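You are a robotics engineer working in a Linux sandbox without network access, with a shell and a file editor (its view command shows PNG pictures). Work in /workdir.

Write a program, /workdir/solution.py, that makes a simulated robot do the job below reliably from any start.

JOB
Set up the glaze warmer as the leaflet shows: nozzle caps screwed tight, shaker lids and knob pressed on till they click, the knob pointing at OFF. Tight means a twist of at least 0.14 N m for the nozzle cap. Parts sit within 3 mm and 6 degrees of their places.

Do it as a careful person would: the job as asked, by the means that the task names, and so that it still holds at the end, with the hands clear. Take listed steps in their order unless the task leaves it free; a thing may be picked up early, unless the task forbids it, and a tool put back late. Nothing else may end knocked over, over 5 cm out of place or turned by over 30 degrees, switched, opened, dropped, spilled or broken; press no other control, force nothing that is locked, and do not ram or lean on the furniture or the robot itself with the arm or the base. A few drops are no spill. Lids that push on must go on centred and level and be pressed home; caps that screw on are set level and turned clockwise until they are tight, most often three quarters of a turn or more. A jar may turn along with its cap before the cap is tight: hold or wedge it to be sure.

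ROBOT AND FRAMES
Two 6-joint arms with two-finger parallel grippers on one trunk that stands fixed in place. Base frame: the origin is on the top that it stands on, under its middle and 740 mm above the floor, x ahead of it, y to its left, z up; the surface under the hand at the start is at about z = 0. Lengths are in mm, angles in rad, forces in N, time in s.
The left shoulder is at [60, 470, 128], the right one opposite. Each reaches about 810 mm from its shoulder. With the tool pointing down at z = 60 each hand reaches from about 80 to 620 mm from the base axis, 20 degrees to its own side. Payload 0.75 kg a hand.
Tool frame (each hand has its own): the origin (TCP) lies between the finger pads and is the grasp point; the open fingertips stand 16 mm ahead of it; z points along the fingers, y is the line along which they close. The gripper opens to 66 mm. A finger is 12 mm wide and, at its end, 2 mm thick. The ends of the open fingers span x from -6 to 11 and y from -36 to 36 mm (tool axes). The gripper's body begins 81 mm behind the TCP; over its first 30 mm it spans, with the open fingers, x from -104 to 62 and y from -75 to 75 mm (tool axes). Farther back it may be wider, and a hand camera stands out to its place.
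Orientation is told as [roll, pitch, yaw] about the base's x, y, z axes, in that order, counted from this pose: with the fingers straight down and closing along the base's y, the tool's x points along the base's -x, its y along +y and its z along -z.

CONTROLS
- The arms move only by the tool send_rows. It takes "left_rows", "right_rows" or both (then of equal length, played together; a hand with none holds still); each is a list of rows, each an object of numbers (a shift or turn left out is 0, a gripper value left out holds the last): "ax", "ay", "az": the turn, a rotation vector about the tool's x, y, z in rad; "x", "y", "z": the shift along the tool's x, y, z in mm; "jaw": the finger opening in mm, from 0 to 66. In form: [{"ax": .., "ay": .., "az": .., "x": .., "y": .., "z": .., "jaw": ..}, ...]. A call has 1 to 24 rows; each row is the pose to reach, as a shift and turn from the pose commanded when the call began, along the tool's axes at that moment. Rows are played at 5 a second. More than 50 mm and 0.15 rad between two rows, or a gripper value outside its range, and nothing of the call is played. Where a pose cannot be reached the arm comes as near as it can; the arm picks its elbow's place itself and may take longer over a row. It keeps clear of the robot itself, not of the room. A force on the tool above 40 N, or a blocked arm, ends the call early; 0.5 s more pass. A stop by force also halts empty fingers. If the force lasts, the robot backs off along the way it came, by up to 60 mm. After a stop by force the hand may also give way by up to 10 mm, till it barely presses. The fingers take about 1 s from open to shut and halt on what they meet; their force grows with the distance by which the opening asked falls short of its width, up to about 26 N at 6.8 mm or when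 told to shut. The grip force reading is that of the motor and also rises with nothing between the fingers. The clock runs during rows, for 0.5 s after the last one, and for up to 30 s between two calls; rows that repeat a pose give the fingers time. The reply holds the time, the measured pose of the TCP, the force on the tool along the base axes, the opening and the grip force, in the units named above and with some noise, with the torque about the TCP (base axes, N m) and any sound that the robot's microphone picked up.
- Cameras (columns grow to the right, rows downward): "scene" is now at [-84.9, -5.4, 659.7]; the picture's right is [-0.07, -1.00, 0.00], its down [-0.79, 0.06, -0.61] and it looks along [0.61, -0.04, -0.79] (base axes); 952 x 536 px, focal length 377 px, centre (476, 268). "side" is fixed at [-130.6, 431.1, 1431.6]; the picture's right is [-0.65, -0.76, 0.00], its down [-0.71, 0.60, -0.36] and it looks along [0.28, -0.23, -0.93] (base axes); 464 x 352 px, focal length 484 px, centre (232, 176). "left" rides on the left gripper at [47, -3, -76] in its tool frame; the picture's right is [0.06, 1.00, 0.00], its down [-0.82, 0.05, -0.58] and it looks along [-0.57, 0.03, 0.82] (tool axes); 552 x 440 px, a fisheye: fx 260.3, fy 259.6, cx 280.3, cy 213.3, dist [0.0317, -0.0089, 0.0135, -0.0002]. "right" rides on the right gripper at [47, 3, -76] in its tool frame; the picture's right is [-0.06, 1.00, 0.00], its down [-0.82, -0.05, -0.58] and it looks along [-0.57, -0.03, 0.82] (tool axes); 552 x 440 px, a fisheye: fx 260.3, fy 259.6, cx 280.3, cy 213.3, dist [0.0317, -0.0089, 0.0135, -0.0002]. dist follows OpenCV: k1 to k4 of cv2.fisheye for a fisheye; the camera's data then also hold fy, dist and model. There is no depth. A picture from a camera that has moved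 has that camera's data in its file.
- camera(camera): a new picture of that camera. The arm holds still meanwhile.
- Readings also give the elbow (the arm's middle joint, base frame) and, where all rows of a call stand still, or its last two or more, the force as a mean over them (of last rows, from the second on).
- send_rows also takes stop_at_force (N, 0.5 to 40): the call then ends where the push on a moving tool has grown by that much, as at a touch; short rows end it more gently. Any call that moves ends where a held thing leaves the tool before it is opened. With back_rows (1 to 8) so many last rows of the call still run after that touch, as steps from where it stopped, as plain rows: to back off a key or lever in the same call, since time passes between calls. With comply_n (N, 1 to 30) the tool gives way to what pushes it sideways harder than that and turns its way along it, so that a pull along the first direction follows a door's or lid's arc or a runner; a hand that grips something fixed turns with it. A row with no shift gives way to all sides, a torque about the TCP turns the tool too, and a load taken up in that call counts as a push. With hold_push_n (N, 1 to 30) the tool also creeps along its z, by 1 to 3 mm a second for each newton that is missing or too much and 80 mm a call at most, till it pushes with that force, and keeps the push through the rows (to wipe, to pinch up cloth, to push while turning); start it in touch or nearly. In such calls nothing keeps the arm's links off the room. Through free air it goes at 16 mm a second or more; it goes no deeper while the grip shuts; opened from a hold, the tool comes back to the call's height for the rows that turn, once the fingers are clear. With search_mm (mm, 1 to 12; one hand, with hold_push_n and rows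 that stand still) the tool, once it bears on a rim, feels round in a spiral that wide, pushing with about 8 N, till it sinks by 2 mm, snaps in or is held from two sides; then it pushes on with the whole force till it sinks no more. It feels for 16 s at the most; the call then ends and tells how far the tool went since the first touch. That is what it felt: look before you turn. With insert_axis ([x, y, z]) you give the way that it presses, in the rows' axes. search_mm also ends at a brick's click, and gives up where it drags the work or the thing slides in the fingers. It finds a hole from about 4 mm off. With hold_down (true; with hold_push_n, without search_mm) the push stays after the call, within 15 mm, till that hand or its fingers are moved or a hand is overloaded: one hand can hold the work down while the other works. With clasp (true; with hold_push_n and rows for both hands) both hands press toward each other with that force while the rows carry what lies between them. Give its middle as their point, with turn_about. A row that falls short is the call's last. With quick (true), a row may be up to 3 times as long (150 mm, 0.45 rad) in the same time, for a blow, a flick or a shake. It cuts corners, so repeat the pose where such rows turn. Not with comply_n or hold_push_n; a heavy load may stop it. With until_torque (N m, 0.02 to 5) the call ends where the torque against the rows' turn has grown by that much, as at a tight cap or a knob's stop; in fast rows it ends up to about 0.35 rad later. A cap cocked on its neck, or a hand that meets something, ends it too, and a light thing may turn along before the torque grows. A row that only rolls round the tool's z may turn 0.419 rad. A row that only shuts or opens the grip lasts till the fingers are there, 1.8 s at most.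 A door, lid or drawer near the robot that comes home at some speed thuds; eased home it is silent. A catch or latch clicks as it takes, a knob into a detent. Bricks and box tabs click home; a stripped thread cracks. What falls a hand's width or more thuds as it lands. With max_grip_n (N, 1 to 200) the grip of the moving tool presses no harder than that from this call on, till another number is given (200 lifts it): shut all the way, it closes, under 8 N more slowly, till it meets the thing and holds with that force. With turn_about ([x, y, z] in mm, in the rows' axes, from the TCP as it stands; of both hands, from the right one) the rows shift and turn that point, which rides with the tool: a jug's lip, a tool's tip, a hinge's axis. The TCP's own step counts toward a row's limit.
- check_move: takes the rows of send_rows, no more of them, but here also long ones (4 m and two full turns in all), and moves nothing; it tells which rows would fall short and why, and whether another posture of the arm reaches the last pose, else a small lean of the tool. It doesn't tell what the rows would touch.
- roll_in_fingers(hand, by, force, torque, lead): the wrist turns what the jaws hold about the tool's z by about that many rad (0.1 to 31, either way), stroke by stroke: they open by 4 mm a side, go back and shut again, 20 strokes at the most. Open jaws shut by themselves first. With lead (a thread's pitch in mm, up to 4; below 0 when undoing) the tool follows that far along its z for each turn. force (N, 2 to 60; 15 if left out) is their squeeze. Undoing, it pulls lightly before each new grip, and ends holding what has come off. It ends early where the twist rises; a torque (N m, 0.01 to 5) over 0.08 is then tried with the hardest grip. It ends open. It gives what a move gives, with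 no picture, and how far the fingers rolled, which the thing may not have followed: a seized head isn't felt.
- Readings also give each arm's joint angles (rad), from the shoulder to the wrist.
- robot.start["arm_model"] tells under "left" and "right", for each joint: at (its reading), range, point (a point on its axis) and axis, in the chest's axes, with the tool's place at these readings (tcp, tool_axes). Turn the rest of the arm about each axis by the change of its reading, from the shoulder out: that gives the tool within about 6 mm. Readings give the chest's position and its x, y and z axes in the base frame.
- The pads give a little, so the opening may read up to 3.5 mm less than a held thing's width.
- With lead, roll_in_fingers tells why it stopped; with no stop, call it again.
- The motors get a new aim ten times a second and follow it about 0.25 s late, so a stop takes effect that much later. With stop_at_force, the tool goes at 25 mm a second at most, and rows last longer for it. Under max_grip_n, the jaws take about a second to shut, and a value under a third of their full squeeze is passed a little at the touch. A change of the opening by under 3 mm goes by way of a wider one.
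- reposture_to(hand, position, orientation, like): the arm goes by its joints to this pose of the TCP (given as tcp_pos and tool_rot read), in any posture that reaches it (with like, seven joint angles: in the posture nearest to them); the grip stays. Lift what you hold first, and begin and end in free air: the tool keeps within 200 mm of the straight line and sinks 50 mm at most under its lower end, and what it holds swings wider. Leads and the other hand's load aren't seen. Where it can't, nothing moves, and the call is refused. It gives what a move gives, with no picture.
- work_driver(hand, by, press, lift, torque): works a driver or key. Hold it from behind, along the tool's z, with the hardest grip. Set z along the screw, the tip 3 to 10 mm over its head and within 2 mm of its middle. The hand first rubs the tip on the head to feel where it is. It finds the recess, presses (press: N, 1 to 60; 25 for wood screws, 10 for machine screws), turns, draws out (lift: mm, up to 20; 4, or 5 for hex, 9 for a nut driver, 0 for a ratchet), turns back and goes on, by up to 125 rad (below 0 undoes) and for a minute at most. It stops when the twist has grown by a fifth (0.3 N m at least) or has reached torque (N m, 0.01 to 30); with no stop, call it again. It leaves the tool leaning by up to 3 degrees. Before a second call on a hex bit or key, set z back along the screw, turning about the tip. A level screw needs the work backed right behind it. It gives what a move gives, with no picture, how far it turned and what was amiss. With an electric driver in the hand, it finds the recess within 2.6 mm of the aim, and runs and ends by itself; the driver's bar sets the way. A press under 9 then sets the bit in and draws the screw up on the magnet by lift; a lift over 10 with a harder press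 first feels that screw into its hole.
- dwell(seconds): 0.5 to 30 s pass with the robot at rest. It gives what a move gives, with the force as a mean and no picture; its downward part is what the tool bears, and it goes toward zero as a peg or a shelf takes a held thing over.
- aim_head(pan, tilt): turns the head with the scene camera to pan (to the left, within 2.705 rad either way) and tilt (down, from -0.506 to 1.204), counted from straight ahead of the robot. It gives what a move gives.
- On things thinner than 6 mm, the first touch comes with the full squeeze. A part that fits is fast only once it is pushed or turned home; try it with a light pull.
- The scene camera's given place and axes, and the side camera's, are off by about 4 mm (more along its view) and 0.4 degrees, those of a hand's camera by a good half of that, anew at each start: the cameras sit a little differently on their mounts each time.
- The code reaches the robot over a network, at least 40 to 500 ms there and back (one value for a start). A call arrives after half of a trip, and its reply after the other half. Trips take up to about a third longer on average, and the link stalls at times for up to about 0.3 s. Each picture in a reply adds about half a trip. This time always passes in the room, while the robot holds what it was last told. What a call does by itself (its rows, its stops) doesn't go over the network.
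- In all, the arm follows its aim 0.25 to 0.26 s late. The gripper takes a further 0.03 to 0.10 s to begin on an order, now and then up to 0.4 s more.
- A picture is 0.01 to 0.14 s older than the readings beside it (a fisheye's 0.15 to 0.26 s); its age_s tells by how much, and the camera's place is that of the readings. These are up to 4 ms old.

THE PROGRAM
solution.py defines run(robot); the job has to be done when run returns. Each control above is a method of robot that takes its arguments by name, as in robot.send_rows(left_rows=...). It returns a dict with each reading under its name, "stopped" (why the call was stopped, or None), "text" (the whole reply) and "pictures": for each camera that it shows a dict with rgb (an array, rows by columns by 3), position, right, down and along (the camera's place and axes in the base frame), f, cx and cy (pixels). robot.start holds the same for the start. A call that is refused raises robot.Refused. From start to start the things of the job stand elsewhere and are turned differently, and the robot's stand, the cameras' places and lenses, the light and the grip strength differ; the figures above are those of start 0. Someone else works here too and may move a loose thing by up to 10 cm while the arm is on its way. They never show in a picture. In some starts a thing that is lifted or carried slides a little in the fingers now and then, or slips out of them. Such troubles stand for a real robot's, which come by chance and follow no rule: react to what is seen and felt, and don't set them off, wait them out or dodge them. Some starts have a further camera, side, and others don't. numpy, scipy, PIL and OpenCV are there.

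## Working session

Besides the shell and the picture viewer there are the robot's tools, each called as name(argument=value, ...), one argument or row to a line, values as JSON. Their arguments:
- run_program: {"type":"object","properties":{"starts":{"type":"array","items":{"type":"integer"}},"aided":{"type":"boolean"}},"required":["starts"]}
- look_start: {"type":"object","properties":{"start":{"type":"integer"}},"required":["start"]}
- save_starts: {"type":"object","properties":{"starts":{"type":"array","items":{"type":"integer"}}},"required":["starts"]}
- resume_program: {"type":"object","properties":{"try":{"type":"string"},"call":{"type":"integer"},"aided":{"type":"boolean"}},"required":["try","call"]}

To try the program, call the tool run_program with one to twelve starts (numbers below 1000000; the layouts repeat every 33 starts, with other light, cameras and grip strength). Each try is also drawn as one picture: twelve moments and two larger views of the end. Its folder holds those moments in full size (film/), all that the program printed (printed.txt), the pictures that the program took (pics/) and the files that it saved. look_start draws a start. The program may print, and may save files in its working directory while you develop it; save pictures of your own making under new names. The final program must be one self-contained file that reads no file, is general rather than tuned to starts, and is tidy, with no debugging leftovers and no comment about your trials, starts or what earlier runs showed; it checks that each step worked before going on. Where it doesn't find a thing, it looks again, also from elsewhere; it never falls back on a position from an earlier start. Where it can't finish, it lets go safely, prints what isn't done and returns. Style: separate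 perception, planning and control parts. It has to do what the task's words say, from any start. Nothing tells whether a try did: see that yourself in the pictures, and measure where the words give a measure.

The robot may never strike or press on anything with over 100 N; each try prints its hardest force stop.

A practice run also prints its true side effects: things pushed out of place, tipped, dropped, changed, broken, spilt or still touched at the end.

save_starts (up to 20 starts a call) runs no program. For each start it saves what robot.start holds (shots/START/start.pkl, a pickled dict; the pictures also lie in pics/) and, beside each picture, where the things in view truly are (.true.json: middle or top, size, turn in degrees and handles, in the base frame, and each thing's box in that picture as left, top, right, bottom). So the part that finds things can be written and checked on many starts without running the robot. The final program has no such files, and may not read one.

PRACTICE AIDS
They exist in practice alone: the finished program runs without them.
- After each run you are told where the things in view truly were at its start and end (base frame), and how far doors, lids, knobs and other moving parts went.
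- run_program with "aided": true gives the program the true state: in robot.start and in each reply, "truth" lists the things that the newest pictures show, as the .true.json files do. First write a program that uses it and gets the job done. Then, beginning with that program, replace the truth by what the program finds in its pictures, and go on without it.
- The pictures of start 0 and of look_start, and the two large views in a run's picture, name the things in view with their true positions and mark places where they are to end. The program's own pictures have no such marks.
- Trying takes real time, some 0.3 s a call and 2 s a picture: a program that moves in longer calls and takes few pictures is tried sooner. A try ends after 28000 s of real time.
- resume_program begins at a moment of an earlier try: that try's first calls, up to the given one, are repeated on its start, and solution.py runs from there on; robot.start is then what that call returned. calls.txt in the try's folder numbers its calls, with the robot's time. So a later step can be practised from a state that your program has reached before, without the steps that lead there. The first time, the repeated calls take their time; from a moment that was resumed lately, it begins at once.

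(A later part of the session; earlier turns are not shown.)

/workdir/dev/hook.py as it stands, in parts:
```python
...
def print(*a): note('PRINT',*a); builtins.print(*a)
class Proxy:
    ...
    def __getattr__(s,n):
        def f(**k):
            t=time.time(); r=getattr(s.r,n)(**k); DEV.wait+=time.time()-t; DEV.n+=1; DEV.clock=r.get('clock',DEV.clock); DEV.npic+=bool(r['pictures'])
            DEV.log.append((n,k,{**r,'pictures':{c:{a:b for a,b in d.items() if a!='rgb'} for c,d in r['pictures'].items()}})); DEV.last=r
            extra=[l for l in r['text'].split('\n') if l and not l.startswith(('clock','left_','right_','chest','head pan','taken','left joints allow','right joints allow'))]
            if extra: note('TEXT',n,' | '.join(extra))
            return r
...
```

```bash
cd /workdir && grep -v "  mv \|   look\|   load\|   pic\|found\|route" runs/005_start21/notes.txt | cut -c1-260; cat runs/005_start4/notes.txt | cut -c1-250
```

```text
23 70 REPOSTURE 30.89999999999999 [ 17.0   7.4  -1.6 -12.2   0.9  11.1] [ 9.2  4.1 -5.4 -9.5 -1.3  9.8]
24 70 REPOSTURE 0.9000000000000057 [ 24.3  11.1  -0.8 -23.4   1.7  14.3] [ 0.8  0.9 -6.7  1.1 -0.1 -0.8]
24 70 PLAN yellow shaker right final cost 1.2 lean 15 15 [ 140.4 -228.7   29.9]
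31 80  close [-0.4 -0.0 -0.1 -0.2  1.5 -2.5]
32 81  gap 38.1 40
36 89  aim [ 0.3  0.6  0.3 -0.0 -0.9 11.3]
42 95  aim [-2.1 -6.1 -0.1  5.0 -1.5  5.0]
48 102  aim [15.8  7.6 -1.2 -5.3 17.4  2.5]
54 110  aim [ 9.8  4.2 -1.6 -3.6 10.5 13.0]
60 117  aim [ 5.7  3.8  0.6 -1.5  2.9 -4.1]
66 125  peck [ 0.1  0.2 -0.1  1.1  0.8  4.3] miss [ -0.7  -0.4   0.0  -0.1  -0.9 -10.5]
67 125  seen [  4.6   1.0   0.0  -0.6   4.6 -12.3]
69 127  aim [ 3.9  3.7  0.3 -1.0  4.0 -1.9]
75 134  aim [  4.3  -0.4   1.6  -2.8   4.2 -13.5]
76 136 TEXT send_rows stops so far: 1, the hardest at 50 N | stopped in row 4 (right hand): the force on the tool passed its limit at 50 N (the readings are from after the stop); the commanded pose is now the measured one
76 136 PRINT stopped in row 4 (right hand): the force on the tool passed its limit at 50 N (the readings are from after the stop); the commanded pose is now the measured one
77 138 TEXT send_rows stops so far: 1, the hardest at 50 N
78 139 TEXT send_rows stops so far: 1, the hardest at 50 N
79 144 TEXT send_rows stops so far: 1, the hardest at 50 N
80 144 PLAN yellow shaker left [430.0 120.0  12.0] cost 16.1 lean 41 60 [222.8  89.9  65.4]
81 151 TEXT send_rows stops so far: 1, the hardest at 50 N
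83 153 TEXT send_rows stops so far: 1, the hardest at 50 N
84 153    MISSED yellow shaker lost [217.2  88.3  70.3]
84 153 PRINT the yellow shaker is no longer where it was
85 160 TEXT send_rows stops so far: 1, the hardest at 50 N
86 160 PRINT the yellow shaker isn't to be seen
86 160 PLAN blue shaker right final cost 0.0 lean 0 0 [ 240.6 -331.7   41.5]
87 165 TEXT send_rows stops so far: 1, the hardest at 50 N
89 167 TEXT send_rows stops so far: 1, the hardest at 50 N
91 169 TEXT send_rows stops so far: 1, the hardest at 50 N
92 170 TEXT send_rows stops so far: 1, the hardest at 50 N
93 171 TEXT send_rows stops so far: 1, the hardest at 50 N
93 171  close [ 0.7  0.3  0.1  0.8 -1.9  0.3]
94 172 TEXT send_rows stops so far: 1, the hardest at 50 N
94 172  gap 39.1 40
95 174 TEXT send_rows stops so far: 1, the hardest at 50 N
97 178 TEXT send_rows stops so far: 1, the hardest at 50 N
98 178  aim [ 3.8 -0.5  0.7 -1.7  1.0 -3.8]
99 180 TEXT send_rows stops so far: 1, the hardest at 50 N
100 182 TEXT send_rows stops so far: 1, the hardest at 50 N
101 183 TEXT send_rows stops so far: 1, the hardest at 50 N
102 184 TEXT send_rows stops so far: 1, the hardest at 50 N
103 185 TEXT send_rows stops so far: 1, the hardest at 50 N
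104 185  aim [-0.1  0.1  0.8 -0.4 -0.4  0.1]
105 186 TEXT send_rows stops so far: 1, the hardest at 50 N
106 187 TEXT send_rows stops so far: 1, the hardest at 50 N
107 188 TEXT send_rows stops so far: 1, the hardest at 50 N
108 189 TEXT send_rows stops so far: 1, the hardest at 50 N
109 189  aim [ 3.3 -1.0 -0.1  0.9  3.0 -0.1]
110 191 TEXT send_rows stops so far: 1, the hardest at 50 N
111 192 TEXT send_rows stops so far: 1, the hardest at 50 N
112 192  aim [ 3.2 -2.7  0.7  1.4  2.7 -1.6]
113 194 TEXT send_rows stops so far: 1, the hardest at 50 N
114 195 TEXT send_rows stops so far: 1, the hardest at 50 N
115 196 TEXT send_rows stops so far: 1, the hardest at 50 N
116 196  aim [ 1.8 -1.5 -0.3  1.1  2.5 -1.5]
117 198 TEXT send_rows stops so far: 1, the hardest at 50 N
118 199 TEXT send_rows stops so far: 1, the hardest at 50 N
119 200 TEXT send_rows stops so far: 1, the hardest at 50 N
120 201 TEXT send_rows stops so far: 1, the hardest at 50 N
121 202 TEXT send_rows stops so far: 1, the hardest at 50 N
121 202  peck [ 0.3 -0.4  0.1  1.3  0.6  6.1] miss [ -0.3   0.2   0.0  -0.7  -1.2 -11.7]
122 202  seen [ -0.3  -2.5  -0.0   1.4   2.5 -15.2]
123 204 TEXT send_rows stops so far: 1, the hardest at 50 N
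124 204  aim [ 5.1 -1.5  1.6  0.5  2.1  0.1]
125 206 TEXT send_rows stops so far: 1, the hardest at 50 N
126 208 TEXT send_rows stops so far: 1, the hardest at 50 N
127 208  aim [ 1.5  1.3  1.1  0.9  2.8 -2.2]
128 209 TEXT send_rows stops so far: 1, the hardest at 50 N
129 210 TEXT send_rows stops so far: 1, the hardest at 50 N
130 212 TEXT send_rows stops so far: 1, the hardest at 50 N
131 212 TEXT send_rows stops so far: 1, the hardest at 50 N
132 212  aim [ 2.1 -0.8  1.0  0.6  2.0  0.5]
133 214 TEXT send_rows stops so far: 1, the hardest at 50 N
134 216 TEXT send_rows stops so far: 1, the hardest at 50 N
135 217 TEXT send_rows stops so far: 1, the hardest at 50 N
136 218 TEXT send_rows stops so far: 1, the hardest at 50 N
137 218  aim [ 0.1 -0.0  1.1  0.3  2.3 -0.7]
138 219 TEXT send_rows stops so far: 1, the hardest at 50 N
139 220 TEXT send_rows stops so far: 1, the hardest at 50 N
140 221 TEXT send_rows stops so far: 1, the hardest at 50 N
141 222 TEXT send_rows stops so far: 1, the hardest at 50 N
142 222  aim [10.8 -1.1  1.0  0.6  3.4  0.4]
143 225 TEXT send_rows stops so far: 1, the hardest at 50 N
144 226 TEXT send_rows stops so far: 1, the hardest at 50 N
145 227 TEXT send_rows stops so far: 1, the hardest at 50 N
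146 228 TEXT send_rows stops so far: 1, the hardest at 50 N
146 228  peck [ 0.2  0.1 -0.0  0.3  1.4 -0.3] miss [-0.0  0.3 -0.0  0.1 -1.2 -5.3]
147 228  seen [ 0.7 -0.2 -0.0  0.5 -1.5 -4.8]
148 230 TEXT send_rows stops so far: 1, the hardest at 50 N
149 230  down [ 2.3 -1.1  0.0  0.3 -0.0 -7.1]
150 232 TEXT send_rows stops so far: 1, the hardest at 50 N
151 234 TEXT send_rows stops so far: 1, the hardest at 50 N
152 234  SEATED blue shaker [0.0 0.0 0.0 0.0 0.0 0.0]
152 234 PLAN lid of the yellow shaker right final cost 2.1 lean 0 0 [ 294.2 -108.6   19.7]
153 237 TEXT send_rows stops so far: 1, the hardest at 50 N
155 240 TEXT send_rows stops so far: 1, the hardest at 50 N
157 241 TEXT send_rows stops so far: 1, the hardest at 50 N
158 242 TEXT send_rows stops so far: 1, the hardest at 50 N
159 243 TEXT send_rows stops so far: 1, the hardest at 50 N
159 243  close [ 0.7  0.0 -0.5  1.8 -3.0  0.7]
160 245 TEXT send_rows stops so far: 1, the hardest at 50 N
160 245  gap 42.1 43
161 246 TEXT send_rows stops so far: 1, the hardest at 50 N
163 251 TEXT send_rows stops so far: 1, the hardest at 50 N
164 251  aim [  2.4  -9.0  -0.4  -0.0  -1.5 -24.3]
165 253 TEXT send_rows stops so far: 1, the hardest at 50 N
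166 255 TEXT send_rows stops so far: 1, the hardest at 50 N
167 256 TEXT send_rows stops so far: 1, the hardest at 50 N
168 258 TEXT send_rows stops so far: 2, the hardest at 50 N | stopped in row 4 (right hand): the force on the tool passed its limit at 40 N (the readings are from after the stop); the commanded pose is now the measured one
168 258 PRINT stopped in row 4 (right hand): the force on the tool passed its limit at 40 N (the readings are from after the stop); the commanded pose is now the measured one
169 259 TEXT send_rows stops so far: 2, the hardest at 50 N
170 261 TEXT send_rows stops so far: 2, the hardest at 50 N
170 261 PLAN lid of the yellow shaker right final cost 2.1 lean 0 0 [ 293.5 -205.1   19.8]
171 264 TEXT send_rows stops so far: 2, the hardest at 50 N
173 266 TEXT send_rows stops so far: 2, the hardest at 50 N
175 268 TEXT send_rows stops so far: 2, the hardest at 50 N
176 269 TEXT send_rows stops so far: 2, the hardest at 50 N
177 270 TEXT send_rows stops so far: 2, the hardest at 50 N
177 270  close [ 0.0 -0.4 -0.2  0.3  0.4 -0.2]
178 272 TEXT send_rows stops so far: 2, the hardest at 50 N
178 272  gap 41.4 43
179 273 TEXT send_rows stops so far: 2, the hardest at 50 N
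181 277 TEXT send_rows stops so far: 2, the hardest at 50 N
182 277  aim [  0.9 -11.5   2.9   1.4   2.4 -18.2]
183 280 TEXT send_rows stops so far: 2, the hardest at 50 N
184 281 TEXT send_rows stops so far: 2, the hardest at 50 N
185 282 TEXT send_rows stops so far: 2, the hardest at 50 N
186 283 TEXT send_rows stops so far: 2, the hardest at 50 N
187 284 TEXT send_rows stops so far: 2, the hardest at 50 N
188 284  aim [-2.3  5.5  0.9 -5.0  0.6 -7.1]
189 287 TEXT send_rows stops so far: 2, the hardest at 50 N
190 288 TEXT send_rows stops so far: 2, the hardest at 50 N
191 289 TEXT send_rows stops so far: 2, the hardest at 50 N
192 290 TEXT send_rows stops so far: 2, the hardest at 50 N
193 291 TEXT send_rows stops so far: 2, the hardest at 50 N
194 291  aim [ 0.6  2.6 -2.4  7.9  1.5  6.1]
195 294 TEXT send_rows stops so far: 2, the hardest at 50 N
196 295 TEXT send_rows stops so far: 2, the hardest at 50 N
197 296 TEXT send_rows stops so far: 2, the hardest at 50 N
198 297 TEXT send_rows stops so far: 2, the hardest at 50 N
199 298 TEXT send_rows stops so far: 2, the hardest at 50 N
200 298  aim [ 0.4 -5.2 -0.6  1.1 -0.3  5.0]
201 300 TEXT send_rows stops so far: 2, the hardest at 50 N
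202 302 TEXT send_rows stops so far: 2, the hardest at 50 N
203 303 TEXT send_rows stops so far: 2, the hardest at 50 N
204 304 TEXT send_rows stops so far: 2, the hardest at 50 N
205 305 TEXT send_rows stops so far: 2, the hardest at 50 N
206 305  aim [-0.8  8.9 -0.6 -3.0 -0.9  3.4]
207 307 TEXT send_rows stops so far: 2, the hardest at 50 N
208 308 TEXT send_rows stops so far: 2, the hardest at 50 N
209 310 TEXT send_rows stops so far: 2, the hardest at 50 N
209 310  peck [-0.5  0.2  0.0  0.1 -1.7 -0.1] miss [ 1.0 -0.4  0.0 -0.1  1.7 -2.2]
210 310  seen [ 2.7 -8.7  0.0 -1.4  1.8 -0.5]
211 312 TEXT send_rows stops so far: 2, the hardest at 50 N
212 312  down [  4.5 -13.3   0.0  -3.4   1.9   2.5]
213 313 TEXT send_rows stops so far: 2, the hardest at 50 N
213 313  EXP press0 miss [  4.7 -13.3  -0.0  -3.1   2.8   2.1] F [3.0, 7.6, 2.5] T [-0.36, 0.17, 0.04] lead [ 0.2 -5.2  9.9 -3.8 -6.3 -0.4] gap 41.2 31.2
214 314 TEXT send_rows stops so far: 2, the hardest at 50 N
214 314  EXP press1 miss [  4.4 -13.2   0.0  -3.6   2.2   2.6] F [8.8, 18.1, 8.7] T [-0.43, 0.24, 0.13] lead [ 1.0 -1.6 15.3 -5.1 -9.5 -0.7] gap 41.2 31.7
215 315 TEXT send_rows stops so far: 2, the hardest at 50 N
215 315  EXP press2 miss [  4.0 -13.1  -0.0  -4.8   1.1   3.9] F [11.1, 23.4, 13.0] T [-0.45, 0.21, 0.15] lead [  2.6  -1.1  23.5  -5.6 -11.8   2.7] gap 41.1 31.0
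216 317 TEXT send_rows stops so far: 2, the hardest at 50 N
216 317  EXP press3 miss [  3.6 -13.0  -0.0  -5.5   0.4   4.3] F [10.4, 25.7, 14.7] T [-0.41, 0.16, 0.15] lead [  3.4   5.0  24.4  -6.2 -10.3   2.7] gap 40.9 31.4
217 318 TEXT send_rows stops so far: 2, the hardest at 50 N
217 318  EXP press4 miss [  3.2 -12.8   0.0  -6.7   0.5   6.0] F [8.7, 16.8, 11.5] T [-0.38, 0.25, 0.1] lead [ 5.2 11.9 19.5 -5.6 -5.8  5.8] gap 41.1 32.2
218 319 TEXT send_rows stops so far: 2, the hardest at 50 N
218 319  EXP press5 miss [  2.8 -12.5  -0.0  -7.6   0.2   7.1] F [10.8, 25.7, 17.9] T [-0.68, 0.07, 0.1] lead [ 5.8 19.1 16.2 -4.3 -1.7  0.9] gap 41.1 31.5
219 319  EXP after miss [ 2.8 -5.3  0.0 -9.3  0.7  5.5] F [10.8, 25.7, 17.9] T [-0.68, 0.07, 0.1] lead [ 6.3 19.3 16.1 -5.5 -2.7  1.7] gap 41.1 31.5
220 320 TEXT send_rows stops so far: 2, the hardest at 50 N
221 322 TEXT send_rows stops so far: 2, the hardest at 50 N
222 324 TEXT send_rows stops so far: 2, the hardest at 50 N
223 324  SEATED lid of the yellow shaker [-0.2 -1.0 -0.0 -3.9  0.5 -1.9]
223 324 PLAN lid of the blue shaker right final cost 1.9 lean 0 0 [ 305.6 -317.1   19.9]
224 329 TEXT send_rows stops so far: 2, the hardest at 50 N
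226 331 TEXT send_rows stops so far: 2, the hardest at 50 N
228 332 TEXT send_rows stops so far: 2, the hardest at 50 N
229 333 TEXT send_rows stops so far: 2, the hardest at 50 N
230 334 TEXT send_rows stops so far: 2, the hardest at 50 N
230 334  close [ 0.7  0.5  0.1 -0.2 -1.6  0.8]
231 336 TEXT send_rows stops so far: 2, the hardest at 50 N
231 336  gap 41.7 43
232 338 TEXT send_rows stops so far: 2, the hardest at 50 N
234 342 TEXT send_rows stops so far: 2, the hardest at 50 N
235 342  aim [-10.3   4.6   0.7  -1.7  -4.0 -15.4]
236 344 TEXT send_rows stops so far: 2, the hardest at 50 N
237 345 TEXT send_rows stops so far: 2, the hardest at 50 N
238 346 TEXT send_rows stops so far: 2, the hardest at 50 N
239 347 TEXT send_rows stops so far: 2, the hardest at 50 N
240 348 TEXT send_rows stops so far: 2, the hardest at 50 N
241 348  aim [-6.2  1.4  0.0 -0.4  1.8 -1.7]
242 350 TEXT send_rows stops so far: 2, the hardest at 50 N
243 351 TEXT send_rows stops so far: 2, the hardest at 50 N
244 352 TEXT send_rows stops so far: 2, the hardest at 50 N
245 353 TEXT send_rows stops so far: 2, the hardest at 50 N
246 353  aim [-9.2  0.3  0.7 -0.7 -1.1 -1.9]
247 355 TEXT send_rows stops so far: 2, the hardest at 50 N
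248 356 TEXT send_rows stops so far: 2, the hardest at 50 N
249 357 TEXT send_rows stops so far: 2, the hardest at 50 N
250 358 TEXT send_rows stops so far: 2, the hardest at 50 N
251 358  aim [ 1.2  0.4 -0.4  0.4  2.6 -3.2]
252 360 TEXT send_rows stops so far: 2, the hardest at 50 N
253 361 TEXT send_rows stops so far: 2, the hardest at 50 N
254 362 TEXT send_rows stops so far: 2, the hardest at 50 N
255 363 TEXT send_rows stops so far: 2, the hardest at 50 N
256 364 TEXT send_rows stops so far: 2, the hardest at 50 N
257 364  aim [-8.5  5.4 -0.5 -1.6 -3.4 -0.3]
258 367 TEXT send_rows stops so far: 2, the hardest at 50 N
259 368 TEXT send_rows stops so far: 2, the hardest at 50 N
260 369 TEXT send_rows stops so far: 2, the hardest at 50 N
261 370 TEXT send_rows stops so far: 2, the hardest at 50 N
262 372 TEXT send_rows stops so far: 2, the hardest at 50 N
262 372  peck [-0.4  0.3 -0.0  0.0  0.8 -3.9] miss [-6.6  2.2 -0.0 -0.5 -0.1  2.1]
263 372  seen [ 4.9 -1.9 -0.0  0.3  4.1 -6.1]
264 373 TEXT send_rows stops so far: 2, the hardest at 50 N
265 373  down [-0.2 -2.3 -0.0 -0.6  2.3  6.7]
266 375 TEXT send_rows stops so far: 2, the hardest at 50 N
266 375  EXP press0 miss [-0.6 -2.2 -0.0 -0.7  1.7  7.9] F [10.9, 34.1, 7.6] T [-0.28, 0.13, -0.05] lead [ -1.1 -23.0  11.5   0.9  -5.7  -2.3] gap 41.7 33.0
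267 376 TEXT send_rows stops so far: 2, the hardest at 50 N
267 376  EXP press1 miss [-0.9 -2.0  0.0 -1.1  1.2  9.3] F [9.6, 28.5, 6.5] T [-0.32, 0.06, -0.01] lead [ -1.4 -20.7  16.5   2.7  -7.1  -2.4] gap 41.7 33.1
268 377 TEXT send_rows stops so far: 2, the hardest at 50 N
268 377  EXP press2 miss [-1.0 -2.1 -0.0 -1.0  1.1 13.3] F [9.8, 33.8, 8.1] T [-0.31, 0.03, -0.04] lead [ -0.7 -21.6  19.0   0.4  -7.7  -4.1] gap 41.7 32.7
269 378 TEXT send_rows stops so far: 2, the hardest at 50 N
269 378  EXP press3 miss [-1.1 -2.1  0.0 -1.0  1.9 16.4] F [10.3, 33.3, 8.3] T [-0.32, 0.08, 0.0] lead [ -0.3 -17.0  13.6   0.4  -5.7  -3.8] gap 41.7 33.0
270 379 TEXT send_rows stops so far: 2, the hardest at 50 N
270 379  EXP press4 miss [-1.3 -2.0  0.0 -1.5  1.8 16.9] F [10.3, 30.3, 10.2] T [-0.39, 0.16, 0.02] lead [  0.4 -17.8  27.5   0.3 -15.2  -2.5] gap 41.7 33.1
271 380 TEXT send_rows stops so far: 2, the hardest at 50 N
271 380  EXP press5 miss [-1.8 -1.9  0.0 -1.7  2.0 17.5] F [11.5, 29.6, 11.9] T [-0.39, 0.15, -0.02] lead [ 1.1 -7.7 20.9 -0.1 -9.5 -3.5] gap 41.7 33.2
272 380  EXP after miss [-8.4  2.7 -0.0 -1.9  3.0 12.6] F [11.5, 29.6, 11.9] T [-0.39, 0.15, -0.02] lead [  1.2  -8.0  21.4   1.3 -10.0  -3.8] gap 41.7 33.2
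273 382 TEXT send_rows stops so far: 2, the hardest at 50 N
274 383 TEXT send_rows stops so far: 2, the hardest at 50 N
275 385 TEXT send_rows stops so far: 2, the hardest at 50 N
276 385  SEATED lid of the blue shaker [ 3.4  0.4  0.0 -1.2 -0.4  4.8]
276 385 PLAN heat knob right final cost 14.7 lean 30 30 [395.4 -36.2  22.2]
277 392 TEXT send_rows stops so far: 2, the hardest at 50 N
279 395 TEXT send_rows stops so far: 2, the hardest at 50 N
281 396 TEXT send_rows stops so far: 2, the hardest at 50 N
282 398 TEXT send_rows stops so far: 2, the hardest at 50 N
283 399 TEXT send_rows stops so far: 2, the hardest at 50 N
283 399  close [-0.2  0.1 -1.7 -1.2  5.4  2.5]
284 400 TEXT send_rows stops so far: 2, the hardest at 50 N
284 400  gap 12.0 12.4
285 401 TEXT send_rows stops so far: 2, the hardest at 50 N
287 407 TEXT send_rows stops so far: 2, the hardest at 50 N
288 407  aim [  2.4   0.7  -1.3   0.5   3.7 -12.6]
289 409 TEXT send_rows stops so far: 2, the hardest at 50 N
290 410 TEXT send_rows stops so far: 2, the hardest at 50 N
291 411 TEXT send_rows stops so far: 2, the hardest at 50 N
292 412 TEXT send_rows stops so far: 2, the hardest at 50 N
293 412  aim [ 0.3  0.5 -0.9 -0.9 -0.7 -1.2]
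294 414 TEXT send_rows stops so far: 2, the hardest at 50 N
295 415 TEXT send_rows stops so far: 2, the hardest at 50 N
296 416 TEXT send_rows stops so far: 2, the hardest at 50 N
297 417 TEXT send_rows stops so far: 2, the hardest at 50 N
298 417  aim [-0.3  1.0  1.0  0.2 -0.4  0.2]
299 419 TEXT send_rows stops so far: 2, the hardest at 50 N
299 419  peck [ 0.3  0.3  0.1 -0.6  0.1  5.6] miss [-0.6  0.7  0.9  0.9 -0.6 -9.4]
300 419  seen [-1.0  0.2  0.7  2.6 -1.1 -8.2]
301 421 TEXT send_rows heard: snap | stops so far: 2, the hardest at 50 N
302 421  down [-0.4  1.5  0.7  3.5 -0.4  0.8]
303 423 TEXT send_rows stops so far: 2, the hardest at 50 N
303 423  EXP press0 miss [-0.6  1.2  0.6  3.6  0.1  0.7] F [6.7, 7.6, 17.0] T [-0.64, 0.33, 0.31] lead [  0.6  21.1  14.6  -9.2 -23.0  -7.4] gap 12.0 32.7
304 424 TEXT send_rows stops so far: 2, the hardest at 50 N
304 424  EXP press1 miss [-0.9  1.1  0.7  3.5 -0.0  0.7] F [7.7, 6.2, 21.4] T [-0.79, 0.31, 0.3] lead [  2.6  28.6  14.0 -13.8 -25.8  -7.0] gap 12.0 33.0
305 425 TEXT send_rows stops so far: 2, the hardest at 50 N
305 425  EXP press2 miss [-1.1  1.2  0.7  3.4 -0.2  0.7] F [6.7, 5.2, 24.5] T [-1.08, 0.19, 0.41] lead [  2.5  34.7  17.1 -13.6 -31.1 -10.2] gap 12.0 32.3
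306 426 TEXT send_rows stops so far: 2, the hardest at 50 N
306 426  EXP press3 miss [-1.3  1.2  0.7  3.4 -0.3  0.8] F [6.8, 4.2, 27.5] T [-1.25, 0.09, 0.49] lead [  2.8  41.2  19.2 -14.4 -35.5 -12.9] gap 12.0 33.1
307 427 TEXT send_rows stops so far: 2, the hardest at 50 N
307 427  EXP press4 miss [-1.3  1.3  0.8  3.3 -0.2  0.8] F [5.7, 3.6, 32.3] T [-1.58, 0.02, 0.56] lead [  2.8  47.4  22.0 -14.4 -41.5 -17.4] gap 12.0 33.1
308 428 TEXT send_rows stops so far: 2, the hardest at 50 N
308 428  EXP press5 miss [-1.8  1.6  1.0  3.1 -0.6  0.8] F [7.9, 4.1, 36.5] T [-1.85, -0.13, 0.63] lead [  3.0  58.5  17.1 -15.1 -37.5 -19.7] gap 12.0 33.4
309 428  EXP after miss [-2.3 -0.2  1.1  7.7 -1.5  2.9] F [7.9, 4.1, 36.5] T [-1.85, -0.13, 0.63] lead [  2.6  57.7  18.9 -14.6 -37.3 -19.5] gap 12.0 33.4
310 429 TEXT send_rows stops so far: 2, the hardest at 50 N
311 431 TEXT send_rows stops so far: 2, the hardest at 50 N
312 432 TEXT send_rows stops so far: 2, the hardest at 50 N
313 432  SEATED heat knob [ 0.3  0.4  1.2  0.5  0.1 -0.6]
314 437 TEXT send_rows stops so far: 2, the hardest at 50 N
315 440 TEXT send_rows stops so far: 2, the hardest at 50 N
315 440 PRINT real 894 waiting 781 calls 315 pics 79 clock 440.1
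1 3   mv l 12 dq [-855.1 -440.3  220.0   -2.4  -82.6 -853.6] miss [-26.3 -24.5  12.9  15.8  -5.3 -24.2] lead [ 23.3   4.5  -2.9 -20.5  -1.7  18.2]
2 7   mv r 16 dq [-1071.6  -966.8   926.7     1.3  -265.0 -1069.2] miss [-45.5 -24.9  16.4  39.7  -5.5 -34.7] lead [ 42.5   4.9  -6.4 -34.8  -1.5  28.7]
5 13   mv l 11 dq [1005.8 -238.6  622.7  -10.0 -375.5    4.3] miss [  8.3   0.1  -1.6 -18.2  -1.7  10.0] lead [-5.7 -0.2  1.8  8.7 -0.1 -5.3]
6 13    look l [-0.4  4.2  2.8  6.3  4.7 -1.0] sd [0.0 0.1 0.0 0.3 0.3 0.3] warm0.85
7 16   mv l 8 dq [-400.3  415.7 -294.4  -43.1 -158.0    0.8] miss [ 1.5  8.7 -1.4  1.1  6.8 -5.7] lead [-1.5  8.5 -7.9 -6.4 -7.0  5.3]
8 16    look l [-0.5 -0.2  0.5  0.8 -2.3  0.3] sd [0.0 0.1 0.0 0.4 0.2 0.2] warm0.80
9 19   mv l 9 dq [-578.9 -119.9   95.9    0.6   15.0  -10.3] miss [ -4.7   8.9   6.9  19.6   4.6 -12.5] lead [  3.4  -8.3  -5.3 -15.3   3.7  10.9]
10 19    look l [-0.5 -0.6 -0.1  2.8 -4.7 -4.6] sd [0.2 0.2 0.2 1.1 1.4 1.1] warm0.83
11 22 TEXT send_rows the left upper arm leant on something, up to 111 N | hardest press of base, trunk or arm so far: 109 N | stops so far: 1 | stopped in row 10 (left hand): the arm was blocked (upper arm on something outside); the commanded pose is
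11 22 PRINT Traceback (most recent call last):
  File "solution.py", line 2152, in run
    try: DEV.job=Job(Proxy(robot)); DEV.job.run()
                                    ~~~~~~~~~~~^^
  File "solution.py", line 2098, in run
    self.survey()
    ~~~~~~~~~~~^^
  File "solution.py", line 2175, in survey
    _sv(s)
    ~~~^^^
  File "solution.py", line 1972, in survey
    self.drives.arms[hand].move([self.viewpoint(hand, target, 330)])
    ~~~~~~~~~~~~~~~~~~~~~~~~~~~^^^^^^^^^^^^^^^^^^^^^^^^^^^^^^^^^^^^^
  File "solution.py", line 1837, in move
    raise Setback(reply["stopped"])
<run_path>.Setback: stopped in row 10 (left hand): the arm was blocked (upper arm on something outside); the commanded pose is now the measured one

11 22 PRINT real 28 waiting 26 calls 11 pics 4 clock 22.3
```

View /workdir/runs/005_start4/film.png

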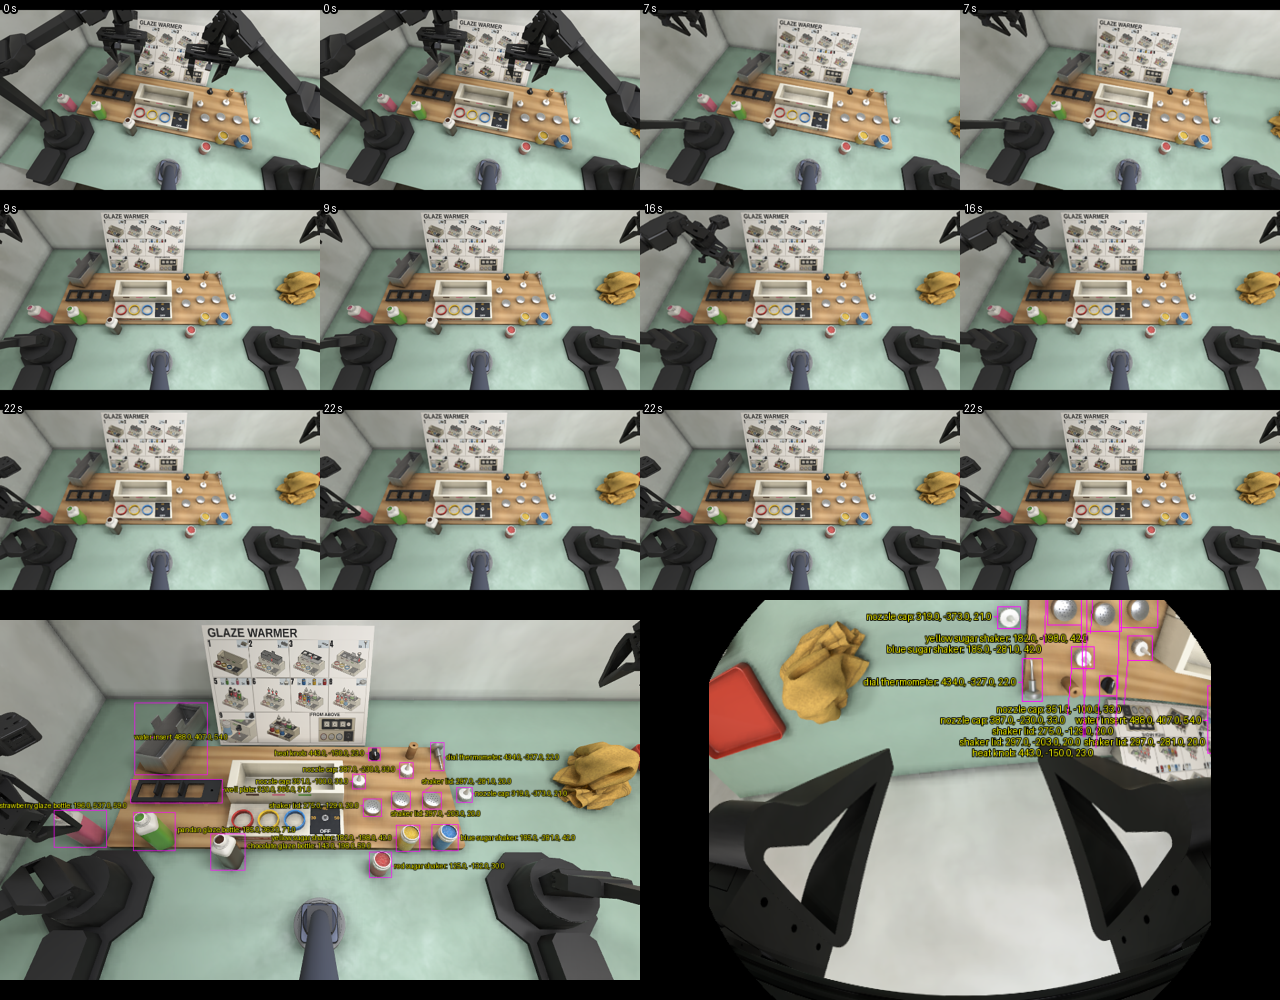

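```bash
cd /workdir && sed -i "s/'right joints allow'))\]/'right joints allow','stops so far'))]/" dev/hook.py && python3 - <<'E'
import pickle,numpy as np
np.set_printoptions(precision=2,suppress=True,linewidth=200)
for k in (4,13,21,8):
    log,sn=pickle.load(open(f'runs/005_start{k}/log.pkl','rb'))
    n,a,r=log[11]; print(k,r['left_joint angles'],r['left_elbow'],r['left_tcp_pos'],len(a['left_rows']),r['left_force'])
    if k==4: print(r['text'][:1500])
E
ls shots/4/pics shots/13/pics; for k in $(seq 0 39); do [ -f shots/$k/pics/000_side.png ] && echo -n "$k "; done
```

```text
4 [0.908, -1.157, 0.0, 2.292, -0.171, 1.684, 0.307] [-92.9, 667.5, 302.7] [138.2, 425.3, 242.9] 10 [-2.4, 1.8, -8.4]
clock: 22.3
left_tcp_pos: [138.2, 425.3, 242.9]
left_tool_rot: [0.056, -0.358, -0.564]
left_force: [-2.4, 1.8, -8.4]
left_torque: [-0.06, 0.06, 0.0]
left_finger_gap: 66.3
left_gripper_force: 0.1
left_joint angles: [0.908, -1.157, 0.0, 2.292, -0.171, 1.684, 0.307]
left_elbow: [-92.9, 667.5, 302.7]
right_tcp_pos: [301.8, -473.3, 369.1]
right_tool_rot: [0.026, -0.303, -0.003]
right_force: [1.1, -0.3, 1.5]
right_torque: [-0.03, 0.04, -0.06]
right_finger_gap: 66.1
right_gripper_force: 0.0
right_joint angles: [-0.047, -0.475, 0.0, 1.569, 0.04, 1.745, -0.035]
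right_elbow: [-24.7, -465.4, 420.1]
left joints allow a turn about the tool's z of: [3.316, -2.793]
the left upper arm leant on something, up to 111 N
chest position: [0.0, 0.2, 128.1]
chest axes: [[1.0, 0.0001, 0.0], [-0.0001, 1.0, 0.0], [0.0, 0.0, 1.0]]
head pan, tilt: [0.002, 1.019]
hardest press of base, trunk or arm so far: 109 N
stops so far: 1
stopped in row 10 (left hand): the arm was blocked (upper arm on something outside); the commanded pose is now the measured one
13 [0.417, -1.152, 0.0, 2.304, 0.054, 1.669, -0.145] [-171.2, 569.8, 304.3] [135.6, 424.9, 237.6] 10 [5.6, -0.7, 6.5]
21 [0.925, -1.18, 0.0, 2.316, -0.197, 1.644, 0.267] [-92.7, 673.7, 298.0] [143.5, 424.4, 240.2] 10 [1.9, -3.9, 5.4]
8 [0.22, -1.143, 0.0, 2.309, 0.106, 1.707, -0.312] [-184.0, 524.3, 307.4] [133.4, 432.0, 232.9] 9 [6.0, 0.3, 7.9]
shots/13/pics:
000_left.json
000_left.png
000_left.true.json
000_right.json
000_right.png
000_right.true.json
000_scene.json
000_scene.png
000_scene.true.json
000_side.json
000_side.png
000_side.true.json

shots/4/pics:
000_left.json
000_left.png
000_left.true.json
000_right.json
000_right.png
000_right.true.json
000_scene.json
000_scene.png
000_scene.true.json
000_side.json
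000_side.png
000_side.true.json
0 1 2 3 4 5 6 7 8 9 10 11 12 13 14 15 16 17 18 19 20 21 22 23 24 25 26 27 28 29 30 31 32 33 34 35 36 37 38 39 
```

View /workdir/start0/pics/000_side.png

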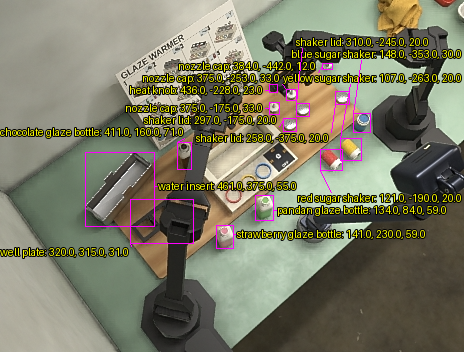

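```bash
cd /workdir && awk '$1>=161 && $1<=195' runs/005_start13/notes.txt | grep -v "look l" | cut -c1-190; awk '$1>=219 && $1<=251' runs/005_start13/notes.txt | grep  "pic\|load" | cut -c1-190
```

```text
161 237    load [0.7 0.7] [ 0.3 -0.7 -0.3 -1.8 -0.4 -1.7] sd [0.1 0.1 0.4 0.2 0.1 0.1]
161 237    pic 45 pandan bottle true [-158.0  -68.0   68.0] tilt 1 yaw -95.0 est-true [ 1.0  0.1 -4.2] tilt 1.1
161 237  route left lack -1.4 top 246
162 241   mv l 13 dq [-409.1  140.5 -567.6    1.4  405.7 -320.5] miss [-0.4 21.2 17.2 -3.4 -5.6  0.3] lead [ -1.1 -45.6 -12.7   0.4   2.4  -1.0]
163 241    load [0.7 0.7] [-0.2  0.1 -0.1  0.1  0.3  0.1] sd [0.1 0.1 0.4 0.2 0.1 0.1]
163 241    pic 46 pandan bottle true [ 40.0 -44.0 152.0] tilt 2 yaw -90.0 est-true [-0.2 -0.6 -2.7] tilt 2.1
163 241  aim [-1.9 -0.8 -0.2  3.6 -3.5  1.0]
164 243   mv l 3 dq [ -5.2 -29.8  46.8   4.5 -53.5  -8.2] miss [  2.7  14.4 -16.7  -1.7  12.2  -3.1] lead [ -3.9 -58.8  11.5   3.3 -13.4   2.0]
165 244   mv l 2 dq [ -1.8 -12.4  13.1   0.0  -9.3   3.6] miss [ 1.0 -5.0 -0.5  1.6 -1.6 -0.4] lead [ -3.7 -53.0   3.6   1.8  -4.9   2.0]
166 245   mv l 2 dq [-1.9  0.0  9.1  0.0 -5.3  0.0] miss [ 1.9 -3.8  6.3 -1.0 -4.6 -0.2] lead [ -4.6 -49.2  -2.8   2.7  -0.9   2.2]
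167 246   mv l 2 dq [-1.3  0.0  0.0  0.0  0.0  0.0] miss [ 1.2 -0.2  1.1 -0.0 -1.1  0.0] lead [ -3.9 -49.1  -3.9   2.8   0.2   2.1]
168 247   mv l 2 dq [-1.2  0.0  0.0  0.0  0.0  0.0] miss [ 1.0 -0.7  0.8 -0.0 -0.0 -0.2] lead [ -3.7 -48.3  -4.7   2.8   0.2   2.3]
169 247    load [0.7 0.7] [-0.0 -0.0  0.1  0.0  0.0 -0.0] sd [0.1 0.1 0.4 0.2 0.1 0.1]
169 247    pic 47 pandan bottle true [ 41.0 -45.0 153.0] tilt 1 yaw -90.0 est-true [-0.4 -0.7 -2.2] tilt 0.2
169 247  aim [ 0.2  0.0  0.3  2.0 -0.2 -0.2]
170 249   mv l 2 dq [ -3.3   9.3 -15.1   0.0   8.0   1.6] miss [  2.1  19.1 -12.0  -0.5   6.6   5.5] lead [ -4.8 -14.3   1.5   1.0  -7.2  -3.6]
171 250   mv l 2 dq [ -1.9 -14.7   4.1   0.0   0.0  -5.6] miss [ 1.9 -2.3 -2.3 -1.4 -2.2  6.3] lead [ -4.5 -50.8   1.5   2.5  -5.0  -6.1]
172 251   mv l 2 dq [-1.0  0.0  5.2  0.0  0.0 -5.6] miss [ 1.0 -0.7 -4.1 -0.0 -0.4  5.5] lead [ -3.6 -50.0   3.3   2.5  -4.6  -5.4]
173 252   mv l 2 dq [-0.9  0.0  4.7  0.0  0.0 -5.6] miss [ 0.6 -0.4 -1.1  1.4 -1.9  5.4] lead [ -3.2 -49.6   0.2   1.1  -2.7  -5.2]
174 252    load [0.7 0.6] [-0.0 -0.1 -0.3 -0.2  0.1 -0.0] sd [0.1 0.1 0.4 0.2 0.1 0.1]
174 252    pic 48 pandan bottle true [ 42.0 -46.0 154.0] tilt 1 yaw -90.0 est-true [-0.7 -0.6 -1.8] tilt 0.3
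174 252  aim [ 0.3 -0.0 -0.4  0.9  0.6 -1.4]
175 254   mv l 2 dq [ 0.0  2.9  0.0 -3.8  0.0 -7.7] miss [-1.7 -0.4  2.4 -1.1 -0.2  6.9] lead [ -3.0 -14.1  -6.0  -2.5  -3.2  -6.7]
176 254   mv l 2 dq [ 0.0  0.0 -1.9  4.0  0.0 -8.3] miss [ 0.4  1.3 -0.2 -4.9  2.2  2.7] lead [ -3.4 -15.4  -0.9   8.0  -5.4  -2.6]
177 256   mv l 2 dq [ 0.0  0.0 -2.6  4.2  0.0 -2.6] miss [ 0.1  0.3  2.5 -4.2 -0.2  2.6] lead [ -3.4 -15.7  -3.4   7.3  -5.2  -4.6]
178 256   mv l 2 dq [ 0.0  0.0 -2.4  4.0  0.0 -2.5] miss [ 0.0  0.0  2.4 -4.0  0.0  2.5] lead [ -3.4 -15.7  -3.3   7.2  -5.2  -4.5]
179 256    load [0.7 0.7] [-0.0  0.2  0.0  0.3  0.0  0.1] sd [0.1 0.1 0.4 0.2 0.1 0.1]
179 256    pic 49 pandan bottle true [ 42.0 -45.0 153.0] tilt 1 yaw -90.0 est-true [-0.5 -0.2 -2.6] tilt 0.3
179 256  aim [-0.3 -0.0 -0.0  0.7 -1.3  0.6]
180 258   mv l 2 dq [ 0.0  2.2 -6.2  0.0  0.0 -0.5] miss [-1.0  1.0  1.4 -2.1  0.3  0.1] lead [ -3.5 -15.1  -2.3   7.2  -5.7  -4.6]
181 259   mv l 2 dq [ 0.0  0.0 -2.0  4.1  0.0 -0.9] miss [ 0.2  0.8  3.1  0.7 -5.5 -0.2] lead [ -3.8 -15.9  -5.1   2.4  -0.2  -1.8]
182 260   mv l 2 dq [-0.6  0.0 -5.4  0.0  7.5  0.0] miss [ 0.6 -0.6  7.0 -0.0 -8.7 -0.0] lead [ -3.3 -15.3  -9.0   2.4   3.9  -1.8]
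183 261   mv l 2 dq [-0.6  0.0 -6.0  0.0  7.9  0.0] miss [ 0.9  0.4  6.0 -0.9 -7.0  0.1] lead [ -3.5 -15.8  -8.0   3.4   2.2  -2.0]
184 261    load [0.7 0.7] [-0.0 -0.0  0.0 -0.1  0.0 -0.0] sd [0.1 0.1 0.4 0.2 0.1 0.1]
184 261    pic 50 pandan bottle true [ 42.0 -46.0 152.0] tilt 1 yaw -90.0 est-true [-0.8 -0.2 -2.7] tilt 0.1
184 261  aim [-0.1 -0.1  0.0  1.0 -0.1  2.0]
185 263   mv l 2 dq [-1.7  0.0 -6.6  0.0  3.8 -1.0] miss [ 0.7  3.1  2.9 -1.3 -4.1 -0.4] lead [ -3.3 -16.0  -4.9   2.7  -0.7  -1.6]
186 264   mv l 2 dq [ 0.0  0.0 -8.3  0.0  8.4  0.9] miss [-0.2  2.3 -9.6 -0.7  6.9 -1.0] lead [ -3.1 -18.3   5.3   3.4 -11.7   1.6]
187 265   mv l 2 dq [ 0.0  0.0  5.5  1.0 -3.7  0.6] miss [-0.4 -0.2 -5.4 -0.1  2.5 -0.9] lead [ -2.7 -18.1   5.8   2.6  -9.2   1.4]
188 266   mv l 2 dq [ 0.0  0.0  5.7  0.7 -2.8  0.6] miss [ 0.3  1.0 -6.7 -0.9  4.3 -0.3] lead [ -3.0 -19.2   7.0   3.5 -11.0   0.9]
189 268   mv l 4 dq [  0.4  -5.6  39.8  -0.3 -34.2   0.4] miss [-0.9 -2.0  0.2  3.2 -4.4 -0.4] lead [ -2.6 -48.5   0.2   0.6  -2.3   0.9]
189 268  peck [-0.4 -0.0  0.0  0.2 -0.7  1.0] miss [  0.3  -0.0   0.0  -0.6   1.7 -51.5]
190 268    load [0.7 0.6] [-0.1  0.6 -0.1  0.9  0.1  0.1] sd [0.1 0.1 0.4 0.2 0.1 0.1]
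190 268    pic 51 pandan bottle true [ 41.0 -47.0 147.0] tilt 1 yaw -90.0 est-true [ 0.2  0.0 -2.1] tilt 0.3
190 268  seen [ -0.3  -0.0   0.0   0.9   0.5 -51.5]
191 270   mv l 8 dq [   0.0   -2.4  182.3    0.4 -179.5   -1.9] miss [-2.1 -0.8 -7.6 -0.0  5.8  0.1] lead [ -1.6 -14.3   7.9  -1.2 -12.5  -1.7]
192 270    load [0.6 0.6] [ -0.5  -8.2  -0.2 -11.7   1.1  -2.9] sd [0.1 0.2 0.4 0.3 0.1 0.1]
192 270    pic 52 pandan bottle true [ 42.0 -46.0  97.0] tilt 1 yaw -90.0 est-true [ 0.4 -4.0  0.0] tilt 8.0
192 270  down [ 8.0  0.3 -0.3 -0.9 12.0 -4.8]
194 274   mv l 6 dq [  -1.4    8.6 -198.7    0.8  190.9   -1.7] miss [ -0.4  -9.5  13.5   1.8 -10.3   0.6] lead [ -1.9  -5.5 -13.1   0.4   3.6  -2.2]
195 274    pic 53 pandan bottle true [ 41.0 -47.0  97.0] tilt 0 yaw -90.0 est-true [-0.1  0.0 -1.4] tilt 0.4
195 274  SEATED pandan bottle [ 0.3  0.3  0.1  0.5  1.2 -3.0]
195 274 PLAN cap of the pandan bottle right [110.0 -80.0   0.0] cost 13.0 lean 0 0 [ 402.4 -152.5   32.8]
195 274  route left lack -3.1 top 369
219 311    load [0.7 0.7] [-0.9 -4.7 -0.5 -1.2  0.1 -2.3] sd [0.2 0.2 1.3 0.1 0.1 0.2]
219 311    pic 61 nozzle cap true [-165.0 -160.0   38.0] tilt 0 yaw 136.0 est-true [ 1.9 -2.0 -1.0] tilt 4.7
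221 317    load [0.5 0.6] [ 0.2  6.0  1.1  0.1 -0.2  0.6] sd [0.2 0.3 1.3 0.1 0.1 0.3]
221 317    pic 62 nozzle cap true [ 39.0 -47.0 191.0] tilt 4 yaw -93.0 est-true [-0.8  0.1 -1.5] tilt 5.3
227 323    load [0.6 0.6] [-0.0  0.2  0.1 -0.0  0.0  0.2] sd [0.2 0.2 1.3 0.1 0.1 0.3]
227 323    pic 63 nozzle cap true [ 43.0 -47.0 181.0] tilt 1 yaw -91.0 est-true [-0.9 -0.6 -2.1] tilt 0.2
232 328    load [0.6 0.6] [-0.1 -0.1  0.0 -0.1  0.0  0.1] sd [0.2 0.2 1.3 0.1 0.1 0.3]
232 328    pic 64 nozzle cap true [ 43.0 -46.0 179.0] tilt 2 yaw -92.0 est-true [-1.9 -0.1 -2.1] tilt 0.3
234 330    load [0.6 0.6] [-0.1 -0.1 -0.1  0.0  0.0 -0.1] sd [0.2 0.2 1.3 0.1 0.1 0.3]
234 330    pic 65 nozzle cap true [ 42.0 -46.0 181.0] tilt 2 yaw -92.0 est-true [-1.2 -0.9 -2.4] tilt 0.5
239 335    load [0.6 0.6] [ 0.2  0.1 -0.1 -0.0 -0.0  0.0] sd [0.2 0.2 1.3 0.1 0.1 0.3]
239 335    pic 66 nozzle cap true [ 42.0 -46.0 180.0] tilt 2 yaw -92.0 est-true [-1.6 -0.2 -2.0] tilt 0.5
245 341    load [0.6 0.6] [ 0.0  1.6 -0.1  0.3  0.0 -0.4] sd [0.2 0.3 1.3 0.1 0.1 0.3]
245 341    pic 67 nozzle cap true [ 42.0 -47.0 171.0] tilt 0 yaw -92.0 est-true [-1.5 -0.3 -1.4] tilt 1.0
247 343    load [0.6 0.6] [-0.1 -0.5 -0.0  0.0  0.0 -0.2] sd [0.2 0.2 1.3 0.1 0.1 0.2]
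247 343    pic 68 nozzle cap true [ 42.0 -47.0 171.0] tilt 0 yaw -92.0 est-true [-1.2 -0.4 -1.2] tilt 1.0
251 384    pic 69 nozzle cap true [ 42.0 -46.0 169.0] tilt 0 yaw -33.0 est-true [ 0.7 -0.4 -4.0] tilt 1.4
```

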